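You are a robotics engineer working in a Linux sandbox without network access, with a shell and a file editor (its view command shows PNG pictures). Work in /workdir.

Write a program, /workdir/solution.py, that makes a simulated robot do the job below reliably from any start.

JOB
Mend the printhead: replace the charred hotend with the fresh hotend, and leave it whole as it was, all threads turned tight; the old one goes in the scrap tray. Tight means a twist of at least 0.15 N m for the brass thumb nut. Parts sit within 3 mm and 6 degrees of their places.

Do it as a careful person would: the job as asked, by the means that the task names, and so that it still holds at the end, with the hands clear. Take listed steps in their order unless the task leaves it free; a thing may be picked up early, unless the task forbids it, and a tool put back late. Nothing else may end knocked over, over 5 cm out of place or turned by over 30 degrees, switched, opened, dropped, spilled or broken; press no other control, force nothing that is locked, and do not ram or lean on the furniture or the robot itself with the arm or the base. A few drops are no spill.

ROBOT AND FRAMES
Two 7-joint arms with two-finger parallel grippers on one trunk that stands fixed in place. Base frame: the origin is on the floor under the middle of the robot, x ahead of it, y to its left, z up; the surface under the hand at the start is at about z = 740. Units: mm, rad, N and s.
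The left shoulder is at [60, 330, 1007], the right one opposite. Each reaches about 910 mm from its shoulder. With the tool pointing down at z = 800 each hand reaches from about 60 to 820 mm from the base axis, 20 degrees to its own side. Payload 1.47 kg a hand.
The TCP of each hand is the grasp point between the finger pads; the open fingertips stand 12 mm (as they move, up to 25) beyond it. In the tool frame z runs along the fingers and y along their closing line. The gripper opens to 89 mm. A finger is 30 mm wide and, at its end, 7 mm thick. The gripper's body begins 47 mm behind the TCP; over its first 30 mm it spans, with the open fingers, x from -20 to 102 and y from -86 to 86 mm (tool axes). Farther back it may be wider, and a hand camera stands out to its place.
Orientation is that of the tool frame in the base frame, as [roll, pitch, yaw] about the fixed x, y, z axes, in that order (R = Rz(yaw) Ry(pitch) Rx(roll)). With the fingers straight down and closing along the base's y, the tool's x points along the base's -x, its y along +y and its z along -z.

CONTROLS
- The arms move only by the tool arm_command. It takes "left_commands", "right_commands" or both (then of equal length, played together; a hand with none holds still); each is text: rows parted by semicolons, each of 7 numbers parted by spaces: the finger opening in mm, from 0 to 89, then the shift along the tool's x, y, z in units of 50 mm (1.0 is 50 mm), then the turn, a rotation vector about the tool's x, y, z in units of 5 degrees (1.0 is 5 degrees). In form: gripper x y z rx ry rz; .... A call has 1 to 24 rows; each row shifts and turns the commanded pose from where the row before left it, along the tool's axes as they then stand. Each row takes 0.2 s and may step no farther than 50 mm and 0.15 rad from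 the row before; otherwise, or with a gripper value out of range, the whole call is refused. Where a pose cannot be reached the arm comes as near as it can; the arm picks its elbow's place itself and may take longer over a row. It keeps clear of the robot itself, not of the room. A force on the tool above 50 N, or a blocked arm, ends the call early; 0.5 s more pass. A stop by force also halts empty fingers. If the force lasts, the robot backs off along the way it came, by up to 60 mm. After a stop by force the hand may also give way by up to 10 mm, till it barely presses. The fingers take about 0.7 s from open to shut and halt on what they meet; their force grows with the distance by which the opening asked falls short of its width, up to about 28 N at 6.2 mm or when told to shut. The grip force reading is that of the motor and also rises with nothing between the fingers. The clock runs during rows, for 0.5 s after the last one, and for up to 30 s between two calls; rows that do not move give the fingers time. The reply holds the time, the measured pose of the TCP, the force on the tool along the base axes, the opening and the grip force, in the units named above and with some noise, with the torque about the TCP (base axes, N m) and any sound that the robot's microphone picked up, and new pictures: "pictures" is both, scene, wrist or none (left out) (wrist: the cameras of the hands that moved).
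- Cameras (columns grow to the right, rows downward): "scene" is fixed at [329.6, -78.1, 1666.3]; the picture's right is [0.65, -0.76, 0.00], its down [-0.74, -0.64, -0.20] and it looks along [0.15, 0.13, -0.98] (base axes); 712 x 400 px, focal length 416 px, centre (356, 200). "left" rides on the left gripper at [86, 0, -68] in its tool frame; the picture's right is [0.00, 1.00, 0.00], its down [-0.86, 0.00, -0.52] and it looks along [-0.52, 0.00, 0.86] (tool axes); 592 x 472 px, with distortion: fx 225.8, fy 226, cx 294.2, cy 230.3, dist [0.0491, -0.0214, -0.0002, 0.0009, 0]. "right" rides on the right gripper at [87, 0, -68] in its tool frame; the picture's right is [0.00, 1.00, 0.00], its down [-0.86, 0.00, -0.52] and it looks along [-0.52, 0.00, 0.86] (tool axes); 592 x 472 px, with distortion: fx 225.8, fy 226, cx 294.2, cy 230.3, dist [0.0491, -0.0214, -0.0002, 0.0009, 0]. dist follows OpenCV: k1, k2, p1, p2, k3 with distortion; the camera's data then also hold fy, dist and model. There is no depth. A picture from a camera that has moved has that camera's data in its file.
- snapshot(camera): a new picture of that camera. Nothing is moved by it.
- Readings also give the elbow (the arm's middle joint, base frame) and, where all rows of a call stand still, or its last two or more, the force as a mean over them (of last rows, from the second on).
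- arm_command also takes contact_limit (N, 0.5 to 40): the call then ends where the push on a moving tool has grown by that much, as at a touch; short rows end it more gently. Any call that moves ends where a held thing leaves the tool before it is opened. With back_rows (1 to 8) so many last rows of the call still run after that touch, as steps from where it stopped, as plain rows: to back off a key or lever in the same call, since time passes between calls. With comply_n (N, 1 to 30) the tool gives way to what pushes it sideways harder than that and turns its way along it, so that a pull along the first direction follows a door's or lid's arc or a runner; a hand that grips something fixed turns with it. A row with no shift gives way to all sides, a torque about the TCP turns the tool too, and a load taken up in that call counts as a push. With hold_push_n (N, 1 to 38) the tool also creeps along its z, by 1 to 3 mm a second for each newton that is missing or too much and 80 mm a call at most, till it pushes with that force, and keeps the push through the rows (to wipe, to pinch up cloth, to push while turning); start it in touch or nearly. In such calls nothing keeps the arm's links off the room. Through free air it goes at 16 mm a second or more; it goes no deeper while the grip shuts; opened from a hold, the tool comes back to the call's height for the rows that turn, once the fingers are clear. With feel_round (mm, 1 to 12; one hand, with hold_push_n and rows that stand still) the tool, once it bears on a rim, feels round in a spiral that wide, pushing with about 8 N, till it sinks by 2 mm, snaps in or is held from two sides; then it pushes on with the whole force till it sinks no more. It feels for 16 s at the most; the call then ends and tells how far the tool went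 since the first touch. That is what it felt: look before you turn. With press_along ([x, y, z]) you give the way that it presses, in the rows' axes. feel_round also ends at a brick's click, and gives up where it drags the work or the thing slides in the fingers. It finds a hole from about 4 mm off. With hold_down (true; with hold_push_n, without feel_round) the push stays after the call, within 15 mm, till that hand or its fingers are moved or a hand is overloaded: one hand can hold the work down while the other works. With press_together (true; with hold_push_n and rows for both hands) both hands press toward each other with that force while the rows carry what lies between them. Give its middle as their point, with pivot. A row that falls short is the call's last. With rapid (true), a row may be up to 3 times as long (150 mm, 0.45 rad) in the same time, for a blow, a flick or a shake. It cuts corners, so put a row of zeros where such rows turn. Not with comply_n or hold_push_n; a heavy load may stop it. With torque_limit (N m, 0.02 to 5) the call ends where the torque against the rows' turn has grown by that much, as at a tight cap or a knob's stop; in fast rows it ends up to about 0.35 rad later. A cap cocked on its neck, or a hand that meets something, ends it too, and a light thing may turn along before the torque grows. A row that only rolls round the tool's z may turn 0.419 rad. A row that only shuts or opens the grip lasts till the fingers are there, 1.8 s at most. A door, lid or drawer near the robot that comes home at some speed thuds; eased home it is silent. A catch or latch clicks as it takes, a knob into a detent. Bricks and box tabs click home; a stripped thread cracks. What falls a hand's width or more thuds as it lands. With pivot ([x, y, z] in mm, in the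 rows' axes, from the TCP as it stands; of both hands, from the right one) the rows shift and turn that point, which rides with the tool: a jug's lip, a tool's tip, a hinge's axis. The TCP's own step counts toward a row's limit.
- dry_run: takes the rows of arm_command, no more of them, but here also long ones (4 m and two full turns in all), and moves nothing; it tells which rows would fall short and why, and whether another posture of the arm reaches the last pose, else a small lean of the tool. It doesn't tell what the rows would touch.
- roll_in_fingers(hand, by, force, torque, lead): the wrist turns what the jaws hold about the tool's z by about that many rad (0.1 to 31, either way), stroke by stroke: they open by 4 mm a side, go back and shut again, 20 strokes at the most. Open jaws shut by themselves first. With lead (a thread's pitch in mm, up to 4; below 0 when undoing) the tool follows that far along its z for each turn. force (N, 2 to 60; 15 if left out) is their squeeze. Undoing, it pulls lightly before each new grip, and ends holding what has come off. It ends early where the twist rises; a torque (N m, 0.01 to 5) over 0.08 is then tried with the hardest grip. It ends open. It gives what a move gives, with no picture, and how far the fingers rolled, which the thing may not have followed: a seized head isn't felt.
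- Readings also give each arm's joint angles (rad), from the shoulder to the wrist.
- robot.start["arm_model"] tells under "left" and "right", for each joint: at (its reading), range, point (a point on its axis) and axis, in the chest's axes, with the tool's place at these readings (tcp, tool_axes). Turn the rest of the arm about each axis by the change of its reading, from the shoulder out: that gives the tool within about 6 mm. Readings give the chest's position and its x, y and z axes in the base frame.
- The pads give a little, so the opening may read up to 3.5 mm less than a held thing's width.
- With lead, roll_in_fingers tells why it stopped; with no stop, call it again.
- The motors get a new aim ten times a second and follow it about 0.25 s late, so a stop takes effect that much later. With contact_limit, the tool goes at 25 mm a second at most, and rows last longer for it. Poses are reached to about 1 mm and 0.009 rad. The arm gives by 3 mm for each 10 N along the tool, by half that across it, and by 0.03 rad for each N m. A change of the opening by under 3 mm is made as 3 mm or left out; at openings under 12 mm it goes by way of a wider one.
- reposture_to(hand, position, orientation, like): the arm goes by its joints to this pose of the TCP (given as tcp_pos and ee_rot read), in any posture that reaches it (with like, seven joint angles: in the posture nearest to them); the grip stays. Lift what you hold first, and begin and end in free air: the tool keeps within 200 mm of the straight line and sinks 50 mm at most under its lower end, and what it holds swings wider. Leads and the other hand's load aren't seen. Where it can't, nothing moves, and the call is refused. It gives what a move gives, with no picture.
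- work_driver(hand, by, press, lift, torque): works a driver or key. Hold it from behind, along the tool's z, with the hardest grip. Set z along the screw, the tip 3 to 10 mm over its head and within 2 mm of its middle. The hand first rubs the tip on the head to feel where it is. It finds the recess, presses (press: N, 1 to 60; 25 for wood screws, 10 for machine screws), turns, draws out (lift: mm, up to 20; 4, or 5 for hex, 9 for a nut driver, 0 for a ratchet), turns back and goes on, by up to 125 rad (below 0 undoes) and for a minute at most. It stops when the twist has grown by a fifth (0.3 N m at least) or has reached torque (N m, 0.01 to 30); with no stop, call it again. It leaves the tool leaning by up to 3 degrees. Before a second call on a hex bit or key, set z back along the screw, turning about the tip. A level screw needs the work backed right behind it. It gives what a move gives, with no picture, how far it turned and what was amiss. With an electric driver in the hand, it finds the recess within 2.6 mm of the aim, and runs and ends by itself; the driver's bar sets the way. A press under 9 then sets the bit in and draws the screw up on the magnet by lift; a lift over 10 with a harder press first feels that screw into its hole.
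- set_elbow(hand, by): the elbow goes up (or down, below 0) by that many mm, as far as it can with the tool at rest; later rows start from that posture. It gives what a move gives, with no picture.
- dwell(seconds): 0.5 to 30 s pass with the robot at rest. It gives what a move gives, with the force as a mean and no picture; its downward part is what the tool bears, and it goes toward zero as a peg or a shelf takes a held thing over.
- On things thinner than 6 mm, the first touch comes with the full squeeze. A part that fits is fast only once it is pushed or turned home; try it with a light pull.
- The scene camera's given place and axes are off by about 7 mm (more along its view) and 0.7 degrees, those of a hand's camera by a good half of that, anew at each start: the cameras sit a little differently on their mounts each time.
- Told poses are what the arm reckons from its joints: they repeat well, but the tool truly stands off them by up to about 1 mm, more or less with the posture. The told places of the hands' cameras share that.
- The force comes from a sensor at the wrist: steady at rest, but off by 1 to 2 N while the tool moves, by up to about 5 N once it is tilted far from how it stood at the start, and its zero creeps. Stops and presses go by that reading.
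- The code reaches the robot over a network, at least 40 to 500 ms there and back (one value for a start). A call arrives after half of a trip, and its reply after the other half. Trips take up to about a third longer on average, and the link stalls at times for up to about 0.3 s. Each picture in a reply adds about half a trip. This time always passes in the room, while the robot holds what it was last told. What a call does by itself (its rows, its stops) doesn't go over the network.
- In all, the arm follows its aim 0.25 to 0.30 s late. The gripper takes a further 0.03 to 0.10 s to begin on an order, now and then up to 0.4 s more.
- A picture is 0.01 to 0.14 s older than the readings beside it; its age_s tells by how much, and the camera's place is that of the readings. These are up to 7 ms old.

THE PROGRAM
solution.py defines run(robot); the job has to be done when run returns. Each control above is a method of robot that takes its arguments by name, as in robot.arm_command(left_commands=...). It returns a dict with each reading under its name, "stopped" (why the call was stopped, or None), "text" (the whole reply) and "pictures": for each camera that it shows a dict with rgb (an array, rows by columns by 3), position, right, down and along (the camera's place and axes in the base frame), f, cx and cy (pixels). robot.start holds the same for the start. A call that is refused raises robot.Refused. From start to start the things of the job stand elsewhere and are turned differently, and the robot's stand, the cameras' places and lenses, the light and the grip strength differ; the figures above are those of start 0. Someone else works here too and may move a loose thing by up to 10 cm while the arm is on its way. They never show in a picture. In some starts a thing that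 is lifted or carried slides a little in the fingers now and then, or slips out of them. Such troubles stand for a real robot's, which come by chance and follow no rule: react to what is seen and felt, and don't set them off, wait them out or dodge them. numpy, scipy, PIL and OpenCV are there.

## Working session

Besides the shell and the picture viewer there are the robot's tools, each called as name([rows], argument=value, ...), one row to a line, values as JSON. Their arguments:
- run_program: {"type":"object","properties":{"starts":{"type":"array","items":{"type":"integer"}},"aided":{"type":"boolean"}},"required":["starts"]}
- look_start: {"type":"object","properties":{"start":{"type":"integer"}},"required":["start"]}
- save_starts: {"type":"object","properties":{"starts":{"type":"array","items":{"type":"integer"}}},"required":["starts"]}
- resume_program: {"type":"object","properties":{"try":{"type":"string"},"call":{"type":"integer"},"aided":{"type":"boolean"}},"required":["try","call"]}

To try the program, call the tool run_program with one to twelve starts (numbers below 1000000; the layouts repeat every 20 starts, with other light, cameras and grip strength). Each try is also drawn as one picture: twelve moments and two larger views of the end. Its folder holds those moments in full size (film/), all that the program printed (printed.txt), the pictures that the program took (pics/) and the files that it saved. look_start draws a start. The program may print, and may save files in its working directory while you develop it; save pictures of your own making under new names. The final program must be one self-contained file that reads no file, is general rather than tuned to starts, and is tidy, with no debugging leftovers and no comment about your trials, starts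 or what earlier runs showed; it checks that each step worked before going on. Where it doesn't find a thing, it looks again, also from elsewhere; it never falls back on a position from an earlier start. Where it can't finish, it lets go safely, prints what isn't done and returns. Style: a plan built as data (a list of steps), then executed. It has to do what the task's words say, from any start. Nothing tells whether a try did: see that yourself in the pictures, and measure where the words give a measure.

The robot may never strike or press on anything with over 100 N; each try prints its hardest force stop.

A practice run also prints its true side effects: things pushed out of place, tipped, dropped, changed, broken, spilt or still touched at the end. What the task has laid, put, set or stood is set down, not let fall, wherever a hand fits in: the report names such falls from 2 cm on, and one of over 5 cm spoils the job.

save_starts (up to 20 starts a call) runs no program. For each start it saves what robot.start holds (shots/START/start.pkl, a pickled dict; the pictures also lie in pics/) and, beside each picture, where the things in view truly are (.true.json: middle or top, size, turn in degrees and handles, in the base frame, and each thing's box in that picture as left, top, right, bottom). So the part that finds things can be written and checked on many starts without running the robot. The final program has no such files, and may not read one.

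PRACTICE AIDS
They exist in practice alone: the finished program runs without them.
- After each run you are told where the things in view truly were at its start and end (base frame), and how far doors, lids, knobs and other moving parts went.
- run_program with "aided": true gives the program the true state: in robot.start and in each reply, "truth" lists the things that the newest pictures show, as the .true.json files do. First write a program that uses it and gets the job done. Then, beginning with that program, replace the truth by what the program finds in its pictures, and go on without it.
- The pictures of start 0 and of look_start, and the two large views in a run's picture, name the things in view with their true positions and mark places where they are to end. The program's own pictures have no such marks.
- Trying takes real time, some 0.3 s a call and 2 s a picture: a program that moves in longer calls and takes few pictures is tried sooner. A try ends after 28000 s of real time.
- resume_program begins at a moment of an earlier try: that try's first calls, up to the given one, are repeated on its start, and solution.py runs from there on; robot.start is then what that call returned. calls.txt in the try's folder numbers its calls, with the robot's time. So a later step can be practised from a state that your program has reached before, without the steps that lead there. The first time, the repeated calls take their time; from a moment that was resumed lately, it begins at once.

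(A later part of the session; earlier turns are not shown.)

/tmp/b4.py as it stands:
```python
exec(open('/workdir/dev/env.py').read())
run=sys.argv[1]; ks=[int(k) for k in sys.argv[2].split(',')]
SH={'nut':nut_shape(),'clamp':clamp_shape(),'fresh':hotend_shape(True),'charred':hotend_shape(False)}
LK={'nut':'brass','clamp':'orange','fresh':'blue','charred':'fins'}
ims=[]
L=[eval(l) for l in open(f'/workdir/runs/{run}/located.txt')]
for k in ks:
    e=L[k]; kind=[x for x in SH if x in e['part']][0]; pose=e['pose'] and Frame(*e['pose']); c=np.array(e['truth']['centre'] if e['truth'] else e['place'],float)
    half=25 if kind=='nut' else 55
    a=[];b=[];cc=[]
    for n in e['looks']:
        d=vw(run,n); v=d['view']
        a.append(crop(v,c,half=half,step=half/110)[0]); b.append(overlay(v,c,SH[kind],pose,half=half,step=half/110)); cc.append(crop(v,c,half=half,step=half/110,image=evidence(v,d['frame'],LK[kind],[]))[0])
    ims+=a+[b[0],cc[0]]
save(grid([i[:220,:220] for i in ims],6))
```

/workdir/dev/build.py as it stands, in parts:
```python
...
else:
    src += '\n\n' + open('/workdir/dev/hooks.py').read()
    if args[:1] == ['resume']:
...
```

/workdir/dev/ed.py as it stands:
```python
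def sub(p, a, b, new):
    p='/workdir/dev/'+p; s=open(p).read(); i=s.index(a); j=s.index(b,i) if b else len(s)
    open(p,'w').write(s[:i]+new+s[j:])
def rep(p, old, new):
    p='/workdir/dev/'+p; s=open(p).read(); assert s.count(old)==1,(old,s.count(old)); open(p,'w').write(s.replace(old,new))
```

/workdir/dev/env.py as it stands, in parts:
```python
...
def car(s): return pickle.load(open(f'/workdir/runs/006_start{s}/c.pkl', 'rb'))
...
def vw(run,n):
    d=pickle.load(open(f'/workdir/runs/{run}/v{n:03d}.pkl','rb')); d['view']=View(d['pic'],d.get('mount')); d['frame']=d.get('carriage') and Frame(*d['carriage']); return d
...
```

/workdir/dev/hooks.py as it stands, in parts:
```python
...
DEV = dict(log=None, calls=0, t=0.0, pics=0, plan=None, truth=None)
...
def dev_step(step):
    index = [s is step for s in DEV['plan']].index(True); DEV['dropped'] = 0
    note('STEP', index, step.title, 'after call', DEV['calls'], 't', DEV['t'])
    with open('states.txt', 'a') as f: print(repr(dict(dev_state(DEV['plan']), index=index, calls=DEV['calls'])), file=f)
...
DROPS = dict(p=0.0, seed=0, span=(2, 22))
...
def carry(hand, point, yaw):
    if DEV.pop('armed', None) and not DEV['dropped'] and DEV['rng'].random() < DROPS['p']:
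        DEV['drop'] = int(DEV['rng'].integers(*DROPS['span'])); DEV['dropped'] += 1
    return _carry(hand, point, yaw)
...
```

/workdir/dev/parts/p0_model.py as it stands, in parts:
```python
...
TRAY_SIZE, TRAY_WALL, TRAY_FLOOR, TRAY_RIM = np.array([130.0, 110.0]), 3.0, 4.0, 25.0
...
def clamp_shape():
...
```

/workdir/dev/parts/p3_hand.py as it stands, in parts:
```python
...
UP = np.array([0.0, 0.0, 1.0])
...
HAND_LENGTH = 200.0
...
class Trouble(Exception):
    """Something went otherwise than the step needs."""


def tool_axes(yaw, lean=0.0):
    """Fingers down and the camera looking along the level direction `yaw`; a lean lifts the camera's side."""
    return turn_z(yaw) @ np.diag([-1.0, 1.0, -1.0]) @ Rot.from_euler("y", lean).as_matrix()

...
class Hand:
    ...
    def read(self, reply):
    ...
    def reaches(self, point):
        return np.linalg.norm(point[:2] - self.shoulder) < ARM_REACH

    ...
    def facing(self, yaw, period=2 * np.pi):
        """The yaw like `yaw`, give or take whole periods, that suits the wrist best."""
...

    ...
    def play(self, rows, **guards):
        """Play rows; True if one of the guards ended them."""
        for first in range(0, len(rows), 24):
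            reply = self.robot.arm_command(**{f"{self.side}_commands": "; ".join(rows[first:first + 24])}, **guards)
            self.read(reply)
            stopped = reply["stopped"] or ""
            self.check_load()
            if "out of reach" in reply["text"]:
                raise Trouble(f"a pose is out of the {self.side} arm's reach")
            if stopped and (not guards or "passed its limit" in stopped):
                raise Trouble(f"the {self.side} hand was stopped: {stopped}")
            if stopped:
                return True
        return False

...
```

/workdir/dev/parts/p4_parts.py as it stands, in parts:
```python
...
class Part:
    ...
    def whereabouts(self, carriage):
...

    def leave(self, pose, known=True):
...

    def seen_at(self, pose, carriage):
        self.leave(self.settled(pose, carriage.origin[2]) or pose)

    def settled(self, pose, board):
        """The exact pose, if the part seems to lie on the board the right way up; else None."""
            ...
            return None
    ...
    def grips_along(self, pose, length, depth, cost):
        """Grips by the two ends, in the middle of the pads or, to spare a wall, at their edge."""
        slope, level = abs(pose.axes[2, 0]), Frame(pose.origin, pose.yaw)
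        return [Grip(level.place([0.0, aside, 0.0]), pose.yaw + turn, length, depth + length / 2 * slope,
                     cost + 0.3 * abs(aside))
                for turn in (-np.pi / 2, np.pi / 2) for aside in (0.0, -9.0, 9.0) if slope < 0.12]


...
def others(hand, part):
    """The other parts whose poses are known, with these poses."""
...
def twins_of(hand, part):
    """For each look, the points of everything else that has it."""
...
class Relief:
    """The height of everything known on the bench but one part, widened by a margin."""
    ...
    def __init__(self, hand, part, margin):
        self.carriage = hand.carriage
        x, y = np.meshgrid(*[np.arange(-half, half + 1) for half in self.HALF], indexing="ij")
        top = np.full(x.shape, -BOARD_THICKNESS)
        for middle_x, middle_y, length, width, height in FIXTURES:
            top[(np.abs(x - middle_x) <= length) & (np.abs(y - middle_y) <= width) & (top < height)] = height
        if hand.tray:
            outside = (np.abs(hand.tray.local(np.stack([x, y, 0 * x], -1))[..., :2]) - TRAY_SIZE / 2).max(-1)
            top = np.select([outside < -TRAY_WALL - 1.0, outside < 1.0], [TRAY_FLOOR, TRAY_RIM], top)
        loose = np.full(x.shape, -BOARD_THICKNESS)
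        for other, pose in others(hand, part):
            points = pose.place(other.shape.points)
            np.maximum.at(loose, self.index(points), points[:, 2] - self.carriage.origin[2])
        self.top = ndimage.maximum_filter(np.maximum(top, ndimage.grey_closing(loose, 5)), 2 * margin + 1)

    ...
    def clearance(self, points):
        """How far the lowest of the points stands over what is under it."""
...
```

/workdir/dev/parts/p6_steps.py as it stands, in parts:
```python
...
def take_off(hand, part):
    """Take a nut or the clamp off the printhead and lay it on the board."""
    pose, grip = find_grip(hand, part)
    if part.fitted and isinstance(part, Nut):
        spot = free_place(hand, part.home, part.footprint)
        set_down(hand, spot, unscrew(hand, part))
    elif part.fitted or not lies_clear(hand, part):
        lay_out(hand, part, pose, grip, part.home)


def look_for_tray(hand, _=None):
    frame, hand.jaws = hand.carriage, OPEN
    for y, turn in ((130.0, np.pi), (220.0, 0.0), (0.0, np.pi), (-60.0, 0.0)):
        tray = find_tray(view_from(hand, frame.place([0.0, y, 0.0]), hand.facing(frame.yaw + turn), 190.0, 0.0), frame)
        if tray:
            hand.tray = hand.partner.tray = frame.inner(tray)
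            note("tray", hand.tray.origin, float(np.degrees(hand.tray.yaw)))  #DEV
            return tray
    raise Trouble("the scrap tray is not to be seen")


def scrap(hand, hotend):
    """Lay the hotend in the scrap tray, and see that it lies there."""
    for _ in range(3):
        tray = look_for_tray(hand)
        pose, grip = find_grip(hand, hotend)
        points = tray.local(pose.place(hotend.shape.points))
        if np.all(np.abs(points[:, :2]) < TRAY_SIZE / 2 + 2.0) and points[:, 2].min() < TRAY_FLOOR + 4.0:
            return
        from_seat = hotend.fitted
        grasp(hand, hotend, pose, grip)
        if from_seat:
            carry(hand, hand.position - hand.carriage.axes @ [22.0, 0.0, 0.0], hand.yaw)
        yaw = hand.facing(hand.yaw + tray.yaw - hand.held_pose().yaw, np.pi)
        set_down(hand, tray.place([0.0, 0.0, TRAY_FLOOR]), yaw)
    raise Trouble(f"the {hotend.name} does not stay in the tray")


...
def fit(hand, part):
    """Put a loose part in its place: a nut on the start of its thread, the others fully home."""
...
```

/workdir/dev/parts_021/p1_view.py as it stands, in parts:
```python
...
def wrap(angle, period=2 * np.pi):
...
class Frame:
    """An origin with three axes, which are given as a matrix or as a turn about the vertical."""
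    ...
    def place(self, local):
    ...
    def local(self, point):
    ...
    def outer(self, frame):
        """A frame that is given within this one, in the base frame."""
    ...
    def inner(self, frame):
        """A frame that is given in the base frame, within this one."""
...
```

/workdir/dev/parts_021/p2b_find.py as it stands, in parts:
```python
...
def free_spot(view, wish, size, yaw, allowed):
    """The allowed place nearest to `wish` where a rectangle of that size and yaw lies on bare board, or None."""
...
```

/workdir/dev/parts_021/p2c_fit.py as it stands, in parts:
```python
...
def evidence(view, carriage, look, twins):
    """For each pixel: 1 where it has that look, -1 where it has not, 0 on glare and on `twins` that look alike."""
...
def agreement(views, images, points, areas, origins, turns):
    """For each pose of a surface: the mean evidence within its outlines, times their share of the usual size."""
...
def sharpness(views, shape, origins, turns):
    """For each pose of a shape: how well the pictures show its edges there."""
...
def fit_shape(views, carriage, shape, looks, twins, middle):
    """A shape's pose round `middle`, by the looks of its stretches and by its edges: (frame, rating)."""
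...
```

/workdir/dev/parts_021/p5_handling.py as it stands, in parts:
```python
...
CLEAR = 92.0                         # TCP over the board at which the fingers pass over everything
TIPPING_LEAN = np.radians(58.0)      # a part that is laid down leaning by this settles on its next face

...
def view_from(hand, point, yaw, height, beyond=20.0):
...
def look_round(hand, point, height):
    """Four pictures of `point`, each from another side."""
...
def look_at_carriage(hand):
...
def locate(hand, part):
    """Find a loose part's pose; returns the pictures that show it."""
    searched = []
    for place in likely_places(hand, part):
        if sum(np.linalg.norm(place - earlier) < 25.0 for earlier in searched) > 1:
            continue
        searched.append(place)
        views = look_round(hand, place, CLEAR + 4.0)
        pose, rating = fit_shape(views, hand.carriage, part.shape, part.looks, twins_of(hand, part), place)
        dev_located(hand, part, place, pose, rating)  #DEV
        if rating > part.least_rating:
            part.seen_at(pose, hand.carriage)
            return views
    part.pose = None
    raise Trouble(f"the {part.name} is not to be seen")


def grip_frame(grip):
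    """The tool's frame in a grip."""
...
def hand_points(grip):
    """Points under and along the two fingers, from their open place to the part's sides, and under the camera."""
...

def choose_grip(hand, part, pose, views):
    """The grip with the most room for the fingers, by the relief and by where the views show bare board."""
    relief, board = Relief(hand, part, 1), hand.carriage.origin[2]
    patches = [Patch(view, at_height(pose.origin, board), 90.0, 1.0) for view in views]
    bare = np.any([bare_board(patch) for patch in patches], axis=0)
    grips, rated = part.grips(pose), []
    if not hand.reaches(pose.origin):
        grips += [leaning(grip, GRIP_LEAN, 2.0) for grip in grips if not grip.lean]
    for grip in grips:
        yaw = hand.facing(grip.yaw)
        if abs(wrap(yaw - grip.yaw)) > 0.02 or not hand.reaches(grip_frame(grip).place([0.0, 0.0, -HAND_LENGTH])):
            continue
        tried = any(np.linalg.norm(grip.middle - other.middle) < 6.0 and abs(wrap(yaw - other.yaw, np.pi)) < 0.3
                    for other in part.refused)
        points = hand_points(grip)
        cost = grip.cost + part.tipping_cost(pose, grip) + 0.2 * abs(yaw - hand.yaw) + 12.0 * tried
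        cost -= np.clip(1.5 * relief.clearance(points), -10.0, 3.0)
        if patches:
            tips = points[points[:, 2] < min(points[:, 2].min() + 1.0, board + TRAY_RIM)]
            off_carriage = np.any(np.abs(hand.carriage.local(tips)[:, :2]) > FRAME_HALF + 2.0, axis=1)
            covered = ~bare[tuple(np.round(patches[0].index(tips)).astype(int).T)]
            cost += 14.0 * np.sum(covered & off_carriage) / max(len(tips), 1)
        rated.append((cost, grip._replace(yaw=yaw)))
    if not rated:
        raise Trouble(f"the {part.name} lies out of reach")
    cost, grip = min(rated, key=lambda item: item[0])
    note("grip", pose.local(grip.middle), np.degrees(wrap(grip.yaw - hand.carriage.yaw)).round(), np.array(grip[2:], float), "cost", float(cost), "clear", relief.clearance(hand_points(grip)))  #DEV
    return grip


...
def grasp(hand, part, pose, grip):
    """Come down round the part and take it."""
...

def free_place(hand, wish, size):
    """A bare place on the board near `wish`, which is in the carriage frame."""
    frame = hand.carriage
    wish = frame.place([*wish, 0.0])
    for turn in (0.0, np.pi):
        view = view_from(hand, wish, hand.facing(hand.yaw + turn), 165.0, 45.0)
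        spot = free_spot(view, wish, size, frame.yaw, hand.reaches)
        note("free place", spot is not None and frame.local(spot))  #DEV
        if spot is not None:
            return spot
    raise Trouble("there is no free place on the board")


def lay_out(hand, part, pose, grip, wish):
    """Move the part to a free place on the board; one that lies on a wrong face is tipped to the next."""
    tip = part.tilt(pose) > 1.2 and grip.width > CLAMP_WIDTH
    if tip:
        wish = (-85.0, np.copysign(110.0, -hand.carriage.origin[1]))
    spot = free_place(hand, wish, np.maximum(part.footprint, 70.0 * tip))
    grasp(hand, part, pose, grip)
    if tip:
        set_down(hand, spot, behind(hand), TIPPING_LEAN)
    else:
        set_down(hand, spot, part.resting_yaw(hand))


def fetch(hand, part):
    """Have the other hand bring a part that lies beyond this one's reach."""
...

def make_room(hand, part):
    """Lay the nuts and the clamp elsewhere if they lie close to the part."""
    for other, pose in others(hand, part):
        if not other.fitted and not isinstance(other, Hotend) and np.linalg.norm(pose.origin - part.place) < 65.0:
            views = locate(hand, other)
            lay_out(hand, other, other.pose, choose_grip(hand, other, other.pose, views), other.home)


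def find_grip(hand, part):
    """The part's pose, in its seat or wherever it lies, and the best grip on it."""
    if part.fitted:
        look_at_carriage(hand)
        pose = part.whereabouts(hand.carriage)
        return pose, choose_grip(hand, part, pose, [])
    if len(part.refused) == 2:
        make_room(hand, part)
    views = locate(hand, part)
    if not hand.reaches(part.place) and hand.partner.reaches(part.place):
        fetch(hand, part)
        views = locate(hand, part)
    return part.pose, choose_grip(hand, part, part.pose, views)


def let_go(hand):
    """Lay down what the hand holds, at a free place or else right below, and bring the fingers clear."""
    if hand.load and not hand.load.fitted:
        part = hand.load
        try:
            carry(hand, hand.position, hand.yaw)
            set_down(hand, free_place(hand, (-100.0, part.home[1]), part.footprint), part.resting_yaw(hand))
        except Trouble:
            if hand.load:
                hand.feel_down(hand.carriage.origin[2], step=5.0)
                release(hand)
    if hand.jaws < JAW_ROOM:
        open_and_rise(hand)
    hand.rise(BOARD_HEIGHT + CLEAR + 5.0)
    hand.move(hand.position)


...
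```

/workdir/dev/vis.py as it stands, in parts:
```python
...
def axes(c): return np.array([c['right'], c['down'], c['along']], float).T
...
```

```bash
cd /workdir/runs; cat > /tmp/t3.py <<'E'
exec(open('/workdir/dev/env.py').read())
from multiprocessing import Pool
SH=clamp_shape()
def ent(run,k): return (run,k,[eval(l) for l in open(f'/workdir/runs/{run}/located.txt')][k])
jobs=[ent('022_start10',k) for k in (10,13,14,15,16,17,18,20,22)]+[ent(*a) for a in (('012_start2',2),('012_start2',11),('012_start3',3),('012_start6',15),('012_start6',20),('013_start3',0),('014_start11',0),('014_start19',0),('014_start6',0),('021_start59',3),('022_start16',5),('014_start11',8))]
def job(a):
    run,k,e=a; ds=[vw(run,n) for n in e['looks']]; views=[d['view'] for d in ds]; car=ds[0]['frame']
    s=f"{run} {k} at {car.local(e['place'])[:2].round()}"
    for B in (np.zeros((0,3)),):
        out=[]
        global note
        note=lambda *a: out.append(a[1])
        pose,r=fit_shape(views,car,SH,[('orange',-99,99)],dict(orange=car.place(B)),np.array(e['place']))
        s+= ' | none' if pose is None else f" | {car.local(pose.origin).round()} az {np.degrees(pose.yaw):.0f} t {np.degrees(np.arccos(pose.axes[2,2])):.0f} {out[-1]}"
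    seat=car.outer(Frame([0,0,34.],np.pi/2))
    ims=[evidence(v,car,'orange',[]) for v in views]
    s+=' || seat look %.2f edge %.2f'%(agreement(views,ims,SH.points,SH.areas,seat.origin[None],seat.axes[None])[0],sharpness(views,SH,seat.origin[None],seat.axes[None])[0])
    return s
cv2.setNumThreads(1)
with Pool(2) as P: print('\n'.join(P.map(job,jobs)))
E
python3 /tmp/t3.py; python3 /tmp/b4.py 022_start10 10,13
```

```text
022_start10 10 at [17.  5.] | [ 1. -0. 35.] az -90 t 1 [0.86 0.56 1.99] || seat look 0.88 edge 0.48
022_start10 13 at [17.  5.] | [ 0. -0. 35.] az 90 t 3 [0.86 0.54 1.94] || seat look 0.89 edge 0.45
022_start10 14 at [ 17. -24.] | [ 0. -0. 35.] az 90 t 4 [0.82 0.55 1.91] || seat look 0.85 edge 0.43
022_start10 15 at [ -8. -60.] | [ 0. -2. 31.] az -87 t 20 [0.86 0.3  1.47] || seat look 0.84 edge 0.38
022_start10 16 at [-26. -13.] | [ 0. -0. 35.] az -90 t 7 [0.91 0.49 1.9 ] || seat look 0.92 edge 0.38
022_start10 17 at [-16. -34.] | [ 0. -0. 35.] az -90 t 10 [0.89 0.5  1.9 ] || seat look 0.89 edge 0.38
022_start10 18 at [17.  3.] | [ 1. -0. 34.] az -90 t 1 [0.86 0.57 2.01] || seat look 0.86 edge 0.48
022_start10 20 at [-17. -18.] | [ 0. -1. 35.] az -90 t 8 [0.91 0.49 1.88] || seat look 0.91 edge 0.40
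022_start10 22 at [17.  4.] | [ 1. -0. 34.] az -90 t 1 [0.86 0.59 2.04] || seat look 0.87 edge 0.51
012_start2 2 at [-24.   1.] | [-0. -0. 20.] az -90 t 1 [0.67 0.37 1.4 ] || seat look 0.12 edge 0.12
012_start2 11 at [-22.   0.] | [-1. 23.  9.] az 91 t 52 [-0.1  0.3  0.5] || seat look -0.04 edge 0.10
012_start3 3 at [-22.  -1.] | [-0.  0. 21.] az -91 t 4 [0.59 0.3  1.2 ] || seat look 0.11 edge 0.12
012_start6 15 at [-24.   0.] | [ 0. -1. 20.] az 90 t 5 [0.58 0.37 1.32] || seat look 0.10 edge 0.03
012_start6 20 at [-20.  -0.] | [ 0. 24. 16.] az 120 t 71 [-0.02  0.2   0.38] || seat look -0.35 edge 0.06
013_start3 0 at [-39.   1.] | [ 1. -3. 13.] az -95 t 32 [0.58 0.33 1.24] || seat look 0.07 edge 0.01
014_start11 0 at [ 3. -0.] | [ -1. -27.   7.] az 100 t 39 [-0.14  0.35  0.57] || seat look 0.03 edge 0.17
014_start19 0 at [-40.   4.] | [-1. -0. 20.] az -91 t 2 [0.71 0.34 1.38] || seat look 0.08 edge 0.04
014_start6 0 at [-13.   1.] | [-0. 29.  6.] az -93 t 69 [0.03 0.14 0.31] || seat look -0.05 edge -0.01
021_start59 3 at [-36.  30.] | [-0.  3. 20.] az 91 t 2 [0.71 0.28 1.28] || seat look 0.13 edge 0.04
022_start16 5 at [-26.  31.] | [-32.  29.  32.] az -94 t 28 [0.98 0.76 2.5 ] || seat look -0.01 edge 0.10
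014_start11 8 at [ 19. -33.] | [-0.  5. 27.] az 93 t 20 [0.29 0.28 0.84] || seat look 0.18 edge 0.17
```

View /tmp/m0.png

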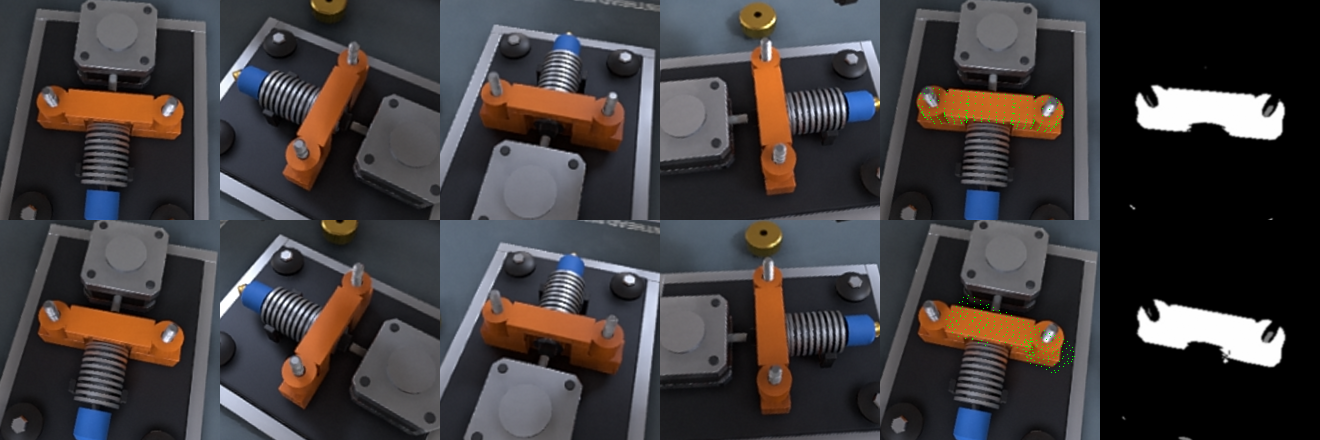

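```bash
cd /workdir/dev; python3 - <<'E'
from ed import rep, sub
P='parts/p4_parts.py'; H='parts/p5_handling.py'; S='parts/p6_steps.py'
# out of reach
rep('parts/p3_hand.py','''    """Something went otherwise than the step needs."""
''','''    """Something went otherwise than the step needs."""


class OutOfReach(Trouble):
    """The arm stopped short of a pose."""
''')
rep('parts/p3_hand.py','''raise Trouble(f"a pose is out of the {self.side} arm's reach")''','''raise OutOfReach(f"a pose is out of the {self.side} arm's reach")''')
# part-wise fit
rep(P,'''    def seen_at(self, pose, carriage):
        self.leave(self.settled(pose, carriage.origin[2]) or pose)
''','''    def fit_to(self, views, carriage, twins, place):
        return fit_shape(views, carriage, self.shape, self.looks, twins, place)

    def seen_at(self, pose, carriage):
        self.leave(self.settled(pose, carriage.origin[2]) or pose)
''')
rep(P,'''    def seen_at(self, pose, carriage):
        """Its ends look alike''','''    def fit_to(self, views, carriage, twins, place):
        """On the block of its own colour it shows only if the block is not blanked out; that fit has to be better."""
        pose, rating = super().fit_to(views, carriage, dict(twins, orange=[]), place)
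        return max((pose, rating - 0.5), super().fit_to(views, carriage, twins, place), key=lambda fit: fit[1])

    def seen_at(self, pose, carriage):
        """Its ends look alike''')
rep(P,"for aside in (0.0, -9.0, 9.0) if slope < 0.12]","for aside in (0, -9, 9, -12, 12) if slope < 0.12]")
rep(P,"top = np.select([outside < -TRAY_WALL - 1.0, outside < 1.0], [TRAY_FLOOR, TRAY_RIM], top)","top = np.select([outside < -TRAY_WALL, outside < 0.0], [TRAY_FLOOR, TRAY_RIM], top)")
rep(H,'''        views = look_round(hand, place, CLEAR + 4.0)
        pose, rating = fit_shape(views, hand.carriage, part.shape, part.looks, twins_of(hand, part), place)
''','''        try:
            views = look_round(hand, place, CLEAR + 4.0)
        except OutOfReach:
            continue
        pose, rating = part.fit_to(views, hand.carriage, twins_of(hand, part), place)
''')
rep(H,'''def choose_grip(hand, part, pose, views):''','''def astride_tray(hand, points):
    """Whether fingers at these points would have a wall of the tray between them."""
    local = hand.carriage.outer(hand.tray).local(points)
    inside = np.all(np.abs(local[local[:, 2] < TRAY_RIM, :2]) < (TRAY_SIZE - TRAY_WALL) / 2, axis=1)
    return inside.any() and not inside.all()


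def choose_grip(hand, part, pose, views):''')
rep(H,'''        yaw = hand.facing(grip.yaw)
        if abs(wrap(yaw - grip.yaw)) > 0.02 or not hand.reaches(grip_frame(grip).place([0.0, 0.0, -HAND_LENGTH])):
            continue
''','''        yaw, points, wrist = hand.facing(grip.yaw), hand_points(grip), grip_frame(grip).place(-HAND_LENGTH * UP)
        if abs(wrap(yaw - grip.yaw)) > 0.02 or not hand.reaches(wrist) or astride_tray(hand, points):
            continue
''')
rep(H,'''        points = hand_points(grip)
        cost = grip.cost''','''        cost = grip.cost''')
rep(H,'''raise Trouble(f"the {part.name} lies out of reach")''','''raise Trouble(f"the fingers can't get at the {part.name}")''')
sub(H,'def free_place(','def lay_out(','''def free_place(hand, part, wish, size):
    """A bare place on the board near `wish`, which is in the carriage frame, and apart from the other loose parts."""
    frame, taken = hand.carriage, [pose.origin for other, pose in others(hand, part) if not other.fitted]
    wish = frame.place([*wish, 0.0])

    def allowed(place):
        return hand.reaches(place) and all(np.linalg.norm(place - origin) > ELBOW_ROOM + 5.0 for origin in taken)

    for turn in (0.0, np.pi):
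        spot = free_spot(view_from(hand, wish, hand.facing(hand.yaw + turn), 165.0, 45.0), wish, size, frame.yaw, allowed)
        note("free place", spot is not None and frame.local(spot))  #DEV
        if spot is not None:
            return spot
    raise Trouble("there is no free place on the board")


''')
rep(H,'''TIPPING_LEAN = np''','''ELBOW_ROOM = 65.0                    # loose parts that lie closer than this may be in the fingers' way
TIPPING_LEAN = np''')
rep(H,"spot = free_place(hand, wish, np.maximum","spot = free_place(hand, part, wish, np.maximum")
rep(H,"free_place(hand, (-100.0, part.home[1]), part.footprint)","free_place(hand, part, (-100.0, part.home[1]), part.footprint)")
rep(S,"spot = free_place(hand, part.home, part.footprint)","spot = free_place(hand, part, part.home, part.footprint)")
sub(H,'def make_room(','def let_go(','''def make_room(hand, part):
    """Lay the nuts and the clamp elsewhere if they lie close to the part; True if one did."""
    close = [other for other, pose in others(hand, part)
             if not other.fitted and not isinstance(other, Hotend) and np.linalg.norm(pose.origin - part.place) < ELBOW_ROOM]
    for other in close:
        views = locate(hand, other)
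        lay_out(hand, other, other.pose, choose_grip(hand, other, other.pose, views), other.home)
    return bool(close)


def find(hand, part):
    """Look at the part, in its seat or wherever it lies; returns the pictures that show a loose one."""
    if part.fitted:
        look_at_carriage(hand)
        return []
    return locate(hand, part)


def find_grip(hand, part, views):
    """The part's pose and the best grip on it; a loose one is first brought within reach and given room."""
    if part.fitted:
        pose = part.whereabouts(hand.carriage)
        return pose, choose_grip(hand, part, pose, views)
    if not hand.reaches(part.place) and hand.partner.reaches(part.place):
        fetch(hand, part)
        views = locate(hand, part)
    grip = choose_grip(hand, part, part.pose, views)
    cramped = len(part.refused) > 1 or Relief(hand, part, 1).clearance(hand_points(grip)) < 0.0
    if cramped and make_room(hand, part):
        views = locate(hand, part)
        grip = choose_grip(hand, part, part.pose, views)
    return part.pose, grip


''')
rep(S,'''    pose, grip = find_grip(hand, part)
    if part.fitted and isinstance(part, Nut):''','''    views = find(hand, part)
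    if part.fitted and isinstance(part, Nut):''')
rep(S,'''        lay_out(hand, part, pose, grip, part.home)


def look_for_tray''','''        lay_out(hand, part, *find_grip(hand, part, views), part.home)


def look_for_tray''')
rep(S,'''        pose, grip = find_grip(hand, hotend)
        points = tray.local(pose.place(hotend.shape.points))
''','''        views = find(hand, hotend)
        points = tray.local(hotend.whereabouts(hand.carriage).place(hotend.shape.points))
''')
rep(S,"grasp(hand, hotend, pose, grip)","grasp(hand, hotend, *find_grip(hand, hotend, views))")
rep(S,'''        pose, grip = find_grip(hand, part)
        if part.fitted:
            return False
''','''        views = find(hand, part)
        if part.fitted:
            return False
        pose, grip = find_grip(hand, part, views)
''')
rep(S,'''def look_for_tray(hand, _=None):
''','''def look_for_tray(hand, _=None):
    """The tray's frame.  Its first sight, with nothing lying against it, holds unless it has clearly moved."""
''')
rep(S,'''            hand.tray = hand.partner.tray = frame.inner(tray)
''','''            if hand.tray is None or np.linalg.norm(frame.local(tray.origin) - hand.tray.origin) > 6.0:
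                hand.tray = hand.partner.tray = frame.inner(tray)
''')
rep(S,'''            return tray
''','''            return frame.outer(hand.tray)
''')
rep(P,'''        if hand.tray:
            outside = (np.abs(hand.tray.local(np.stack([x, y, 0 * x], -1))[..., :2]) - TRAY_SIZE / 2).max(-1)
            top = np.select([outside < -TRAY_WALL, outside < 0.0], [TRAY_FLOOR, TRAY_RIM], top)
''','''        outside = (np.abs(hand.tray.local(np.stack([x, y, 0 * x], -1))[..., :2]) - TRAY_SIZE / 2).max(-1)
        top = np.select([outside < -TRAY_WALL, outside < 0.0], [TRAY_FLOOR, TRAY_RIM], top)
''')
E
grep -n "ELBOW" parts/*.py; sed -i 's/ELBOW_ROOM/SPACING/g' parts/p5_handling.py; sed -i 's/^SPACING = 65.0 *#/SPACING = 65.0                       #/' parts/p5_handling.py; python3 build.py final; python3 lint.py; for s in 4 7; do grep -E "STEP 10|STEP 11" ../runs/022_start$s/log.txt; grep -A3 DROPPED ../runs/022_start$s/log.txt | grep -A3 charred | head -5 | cut -c1-90; done; cat /tmp/x3.py
```

```text
parts/p3_hand.py:11:ELBOW_UP = [0.0, -0.5, 0.0, 2.3, 0.0, 1.3]   # from this posture the arm stretches out with no joint at its end
parts/p3_hand.py:154:        angles, like = Rot.from_matrix(self.tool.axes).as_euler("xyz").tolist(), [*ELBOW_UP, float(self.wrist)]
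parts/p5_handling.py:6:ELBOW_ROOM = 65.0                    # loose parts that lie closer than this may be in the fingers' way
parts/p5_handling.py:224:        return hand.reaches(place) and all(np.linalg.norm(place - origin) > ELBOW_ROOM + 5.0 for origin in taken)
parts/p5_handling.py:262:             if not other.fitted and not isinstance(other, Hotend) and np.linalg.norm(pose.origin - part.place) < ELBOW_ROOM]
1581 lines
unused: []
long lines: [122, 124, 125, 134, 135, 456, 515, 718, 740, 836, 837, 838, 876, 893, 903, 1032, 1064, 1143, 1187, 1221, 1280]
# STEP 10 lay the charred hotend in the scrap tray after call 167 t 307.7
# DROPPED charred hotend [-32.1  166.62  85.94]
184 328.3 l 1 g23 [506.7, 186.4, 842.0] y179.8 j0.34 F [0.3, -0.1, -0.2] T -0.01 o 23.2
# TROUBLE dev drop of the charred hotend
185 329.1 l 1 g23 [507.2, 185.9, 846.1] y179.8 j0.34 F [0.1, -0.1, -0.1] T 0.0 o 23.2
# STEP 10 lay the charred hotend in the scrap tray after call 185 t 369.3
# STEP 11 clear the left hand after call 297 t 575.3
# DROPPED charred hotend [-33.66 165.4   87.24]
202 391.7 l 1 g23 [605.7, 134.8, 840.8] y-179.9 j0.16 F [-0.2, -0.3, -0.2] T 0.0 o 23.0
# TROUBLE dev drop of the charred hotend
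203 392.6 l 1 g23 [605.7, 134.8, 846.2] y-179.9 j0.16 F [-0.2, -0.3, -0.5] T -0.01 o 23.0
--
RESUME['parts']['right thumb nut'].update(fitted=False, pose=None, place=('A', [640.0, -62.0, 800.0])); RESUME.update(calls=397, index=16, stop=17)
```

```bash
cd /workdir/dev; python3 - <<'E'
from ed import rep
rep('hooks.py',"DEV['dropped'] = 0\n","DEV['dropped'] = 0; DEV['index'] = index\n")
rep('hooks.py',"""    if DEV.pop('armed', None) and not DEV['dropped'] and DEV['rng'].random() < DROPS['p']:
        DEV['drop'] = int(DEV['rng'].integers(*DROPS['span'])); DEV['dropped'] += 1""","""    p, span = DROPS.get(DEV['index'], (DROPS['p'], DROPS['span']))
    if DEV.pop('armed', None) and not DEV['dropped'] and DEV['rng'].random() < p:
        DEV['drop'] = int(DEV['rng'].integers(*span)); DEV['dropped'] += 1""")
E
cat > /tmp/x1.py <<'E'
DROPS.update(p=0.0, seed=2); DROPS.update({9: (0.8, (2, 11)), 10: (1.0, (13, 20)), 12: (0.7, (4, 20)), 14: (0.8, (10, 26))})
E
python3 build.py extra=/tmp/x1.py
```

```text
1701 lines
```

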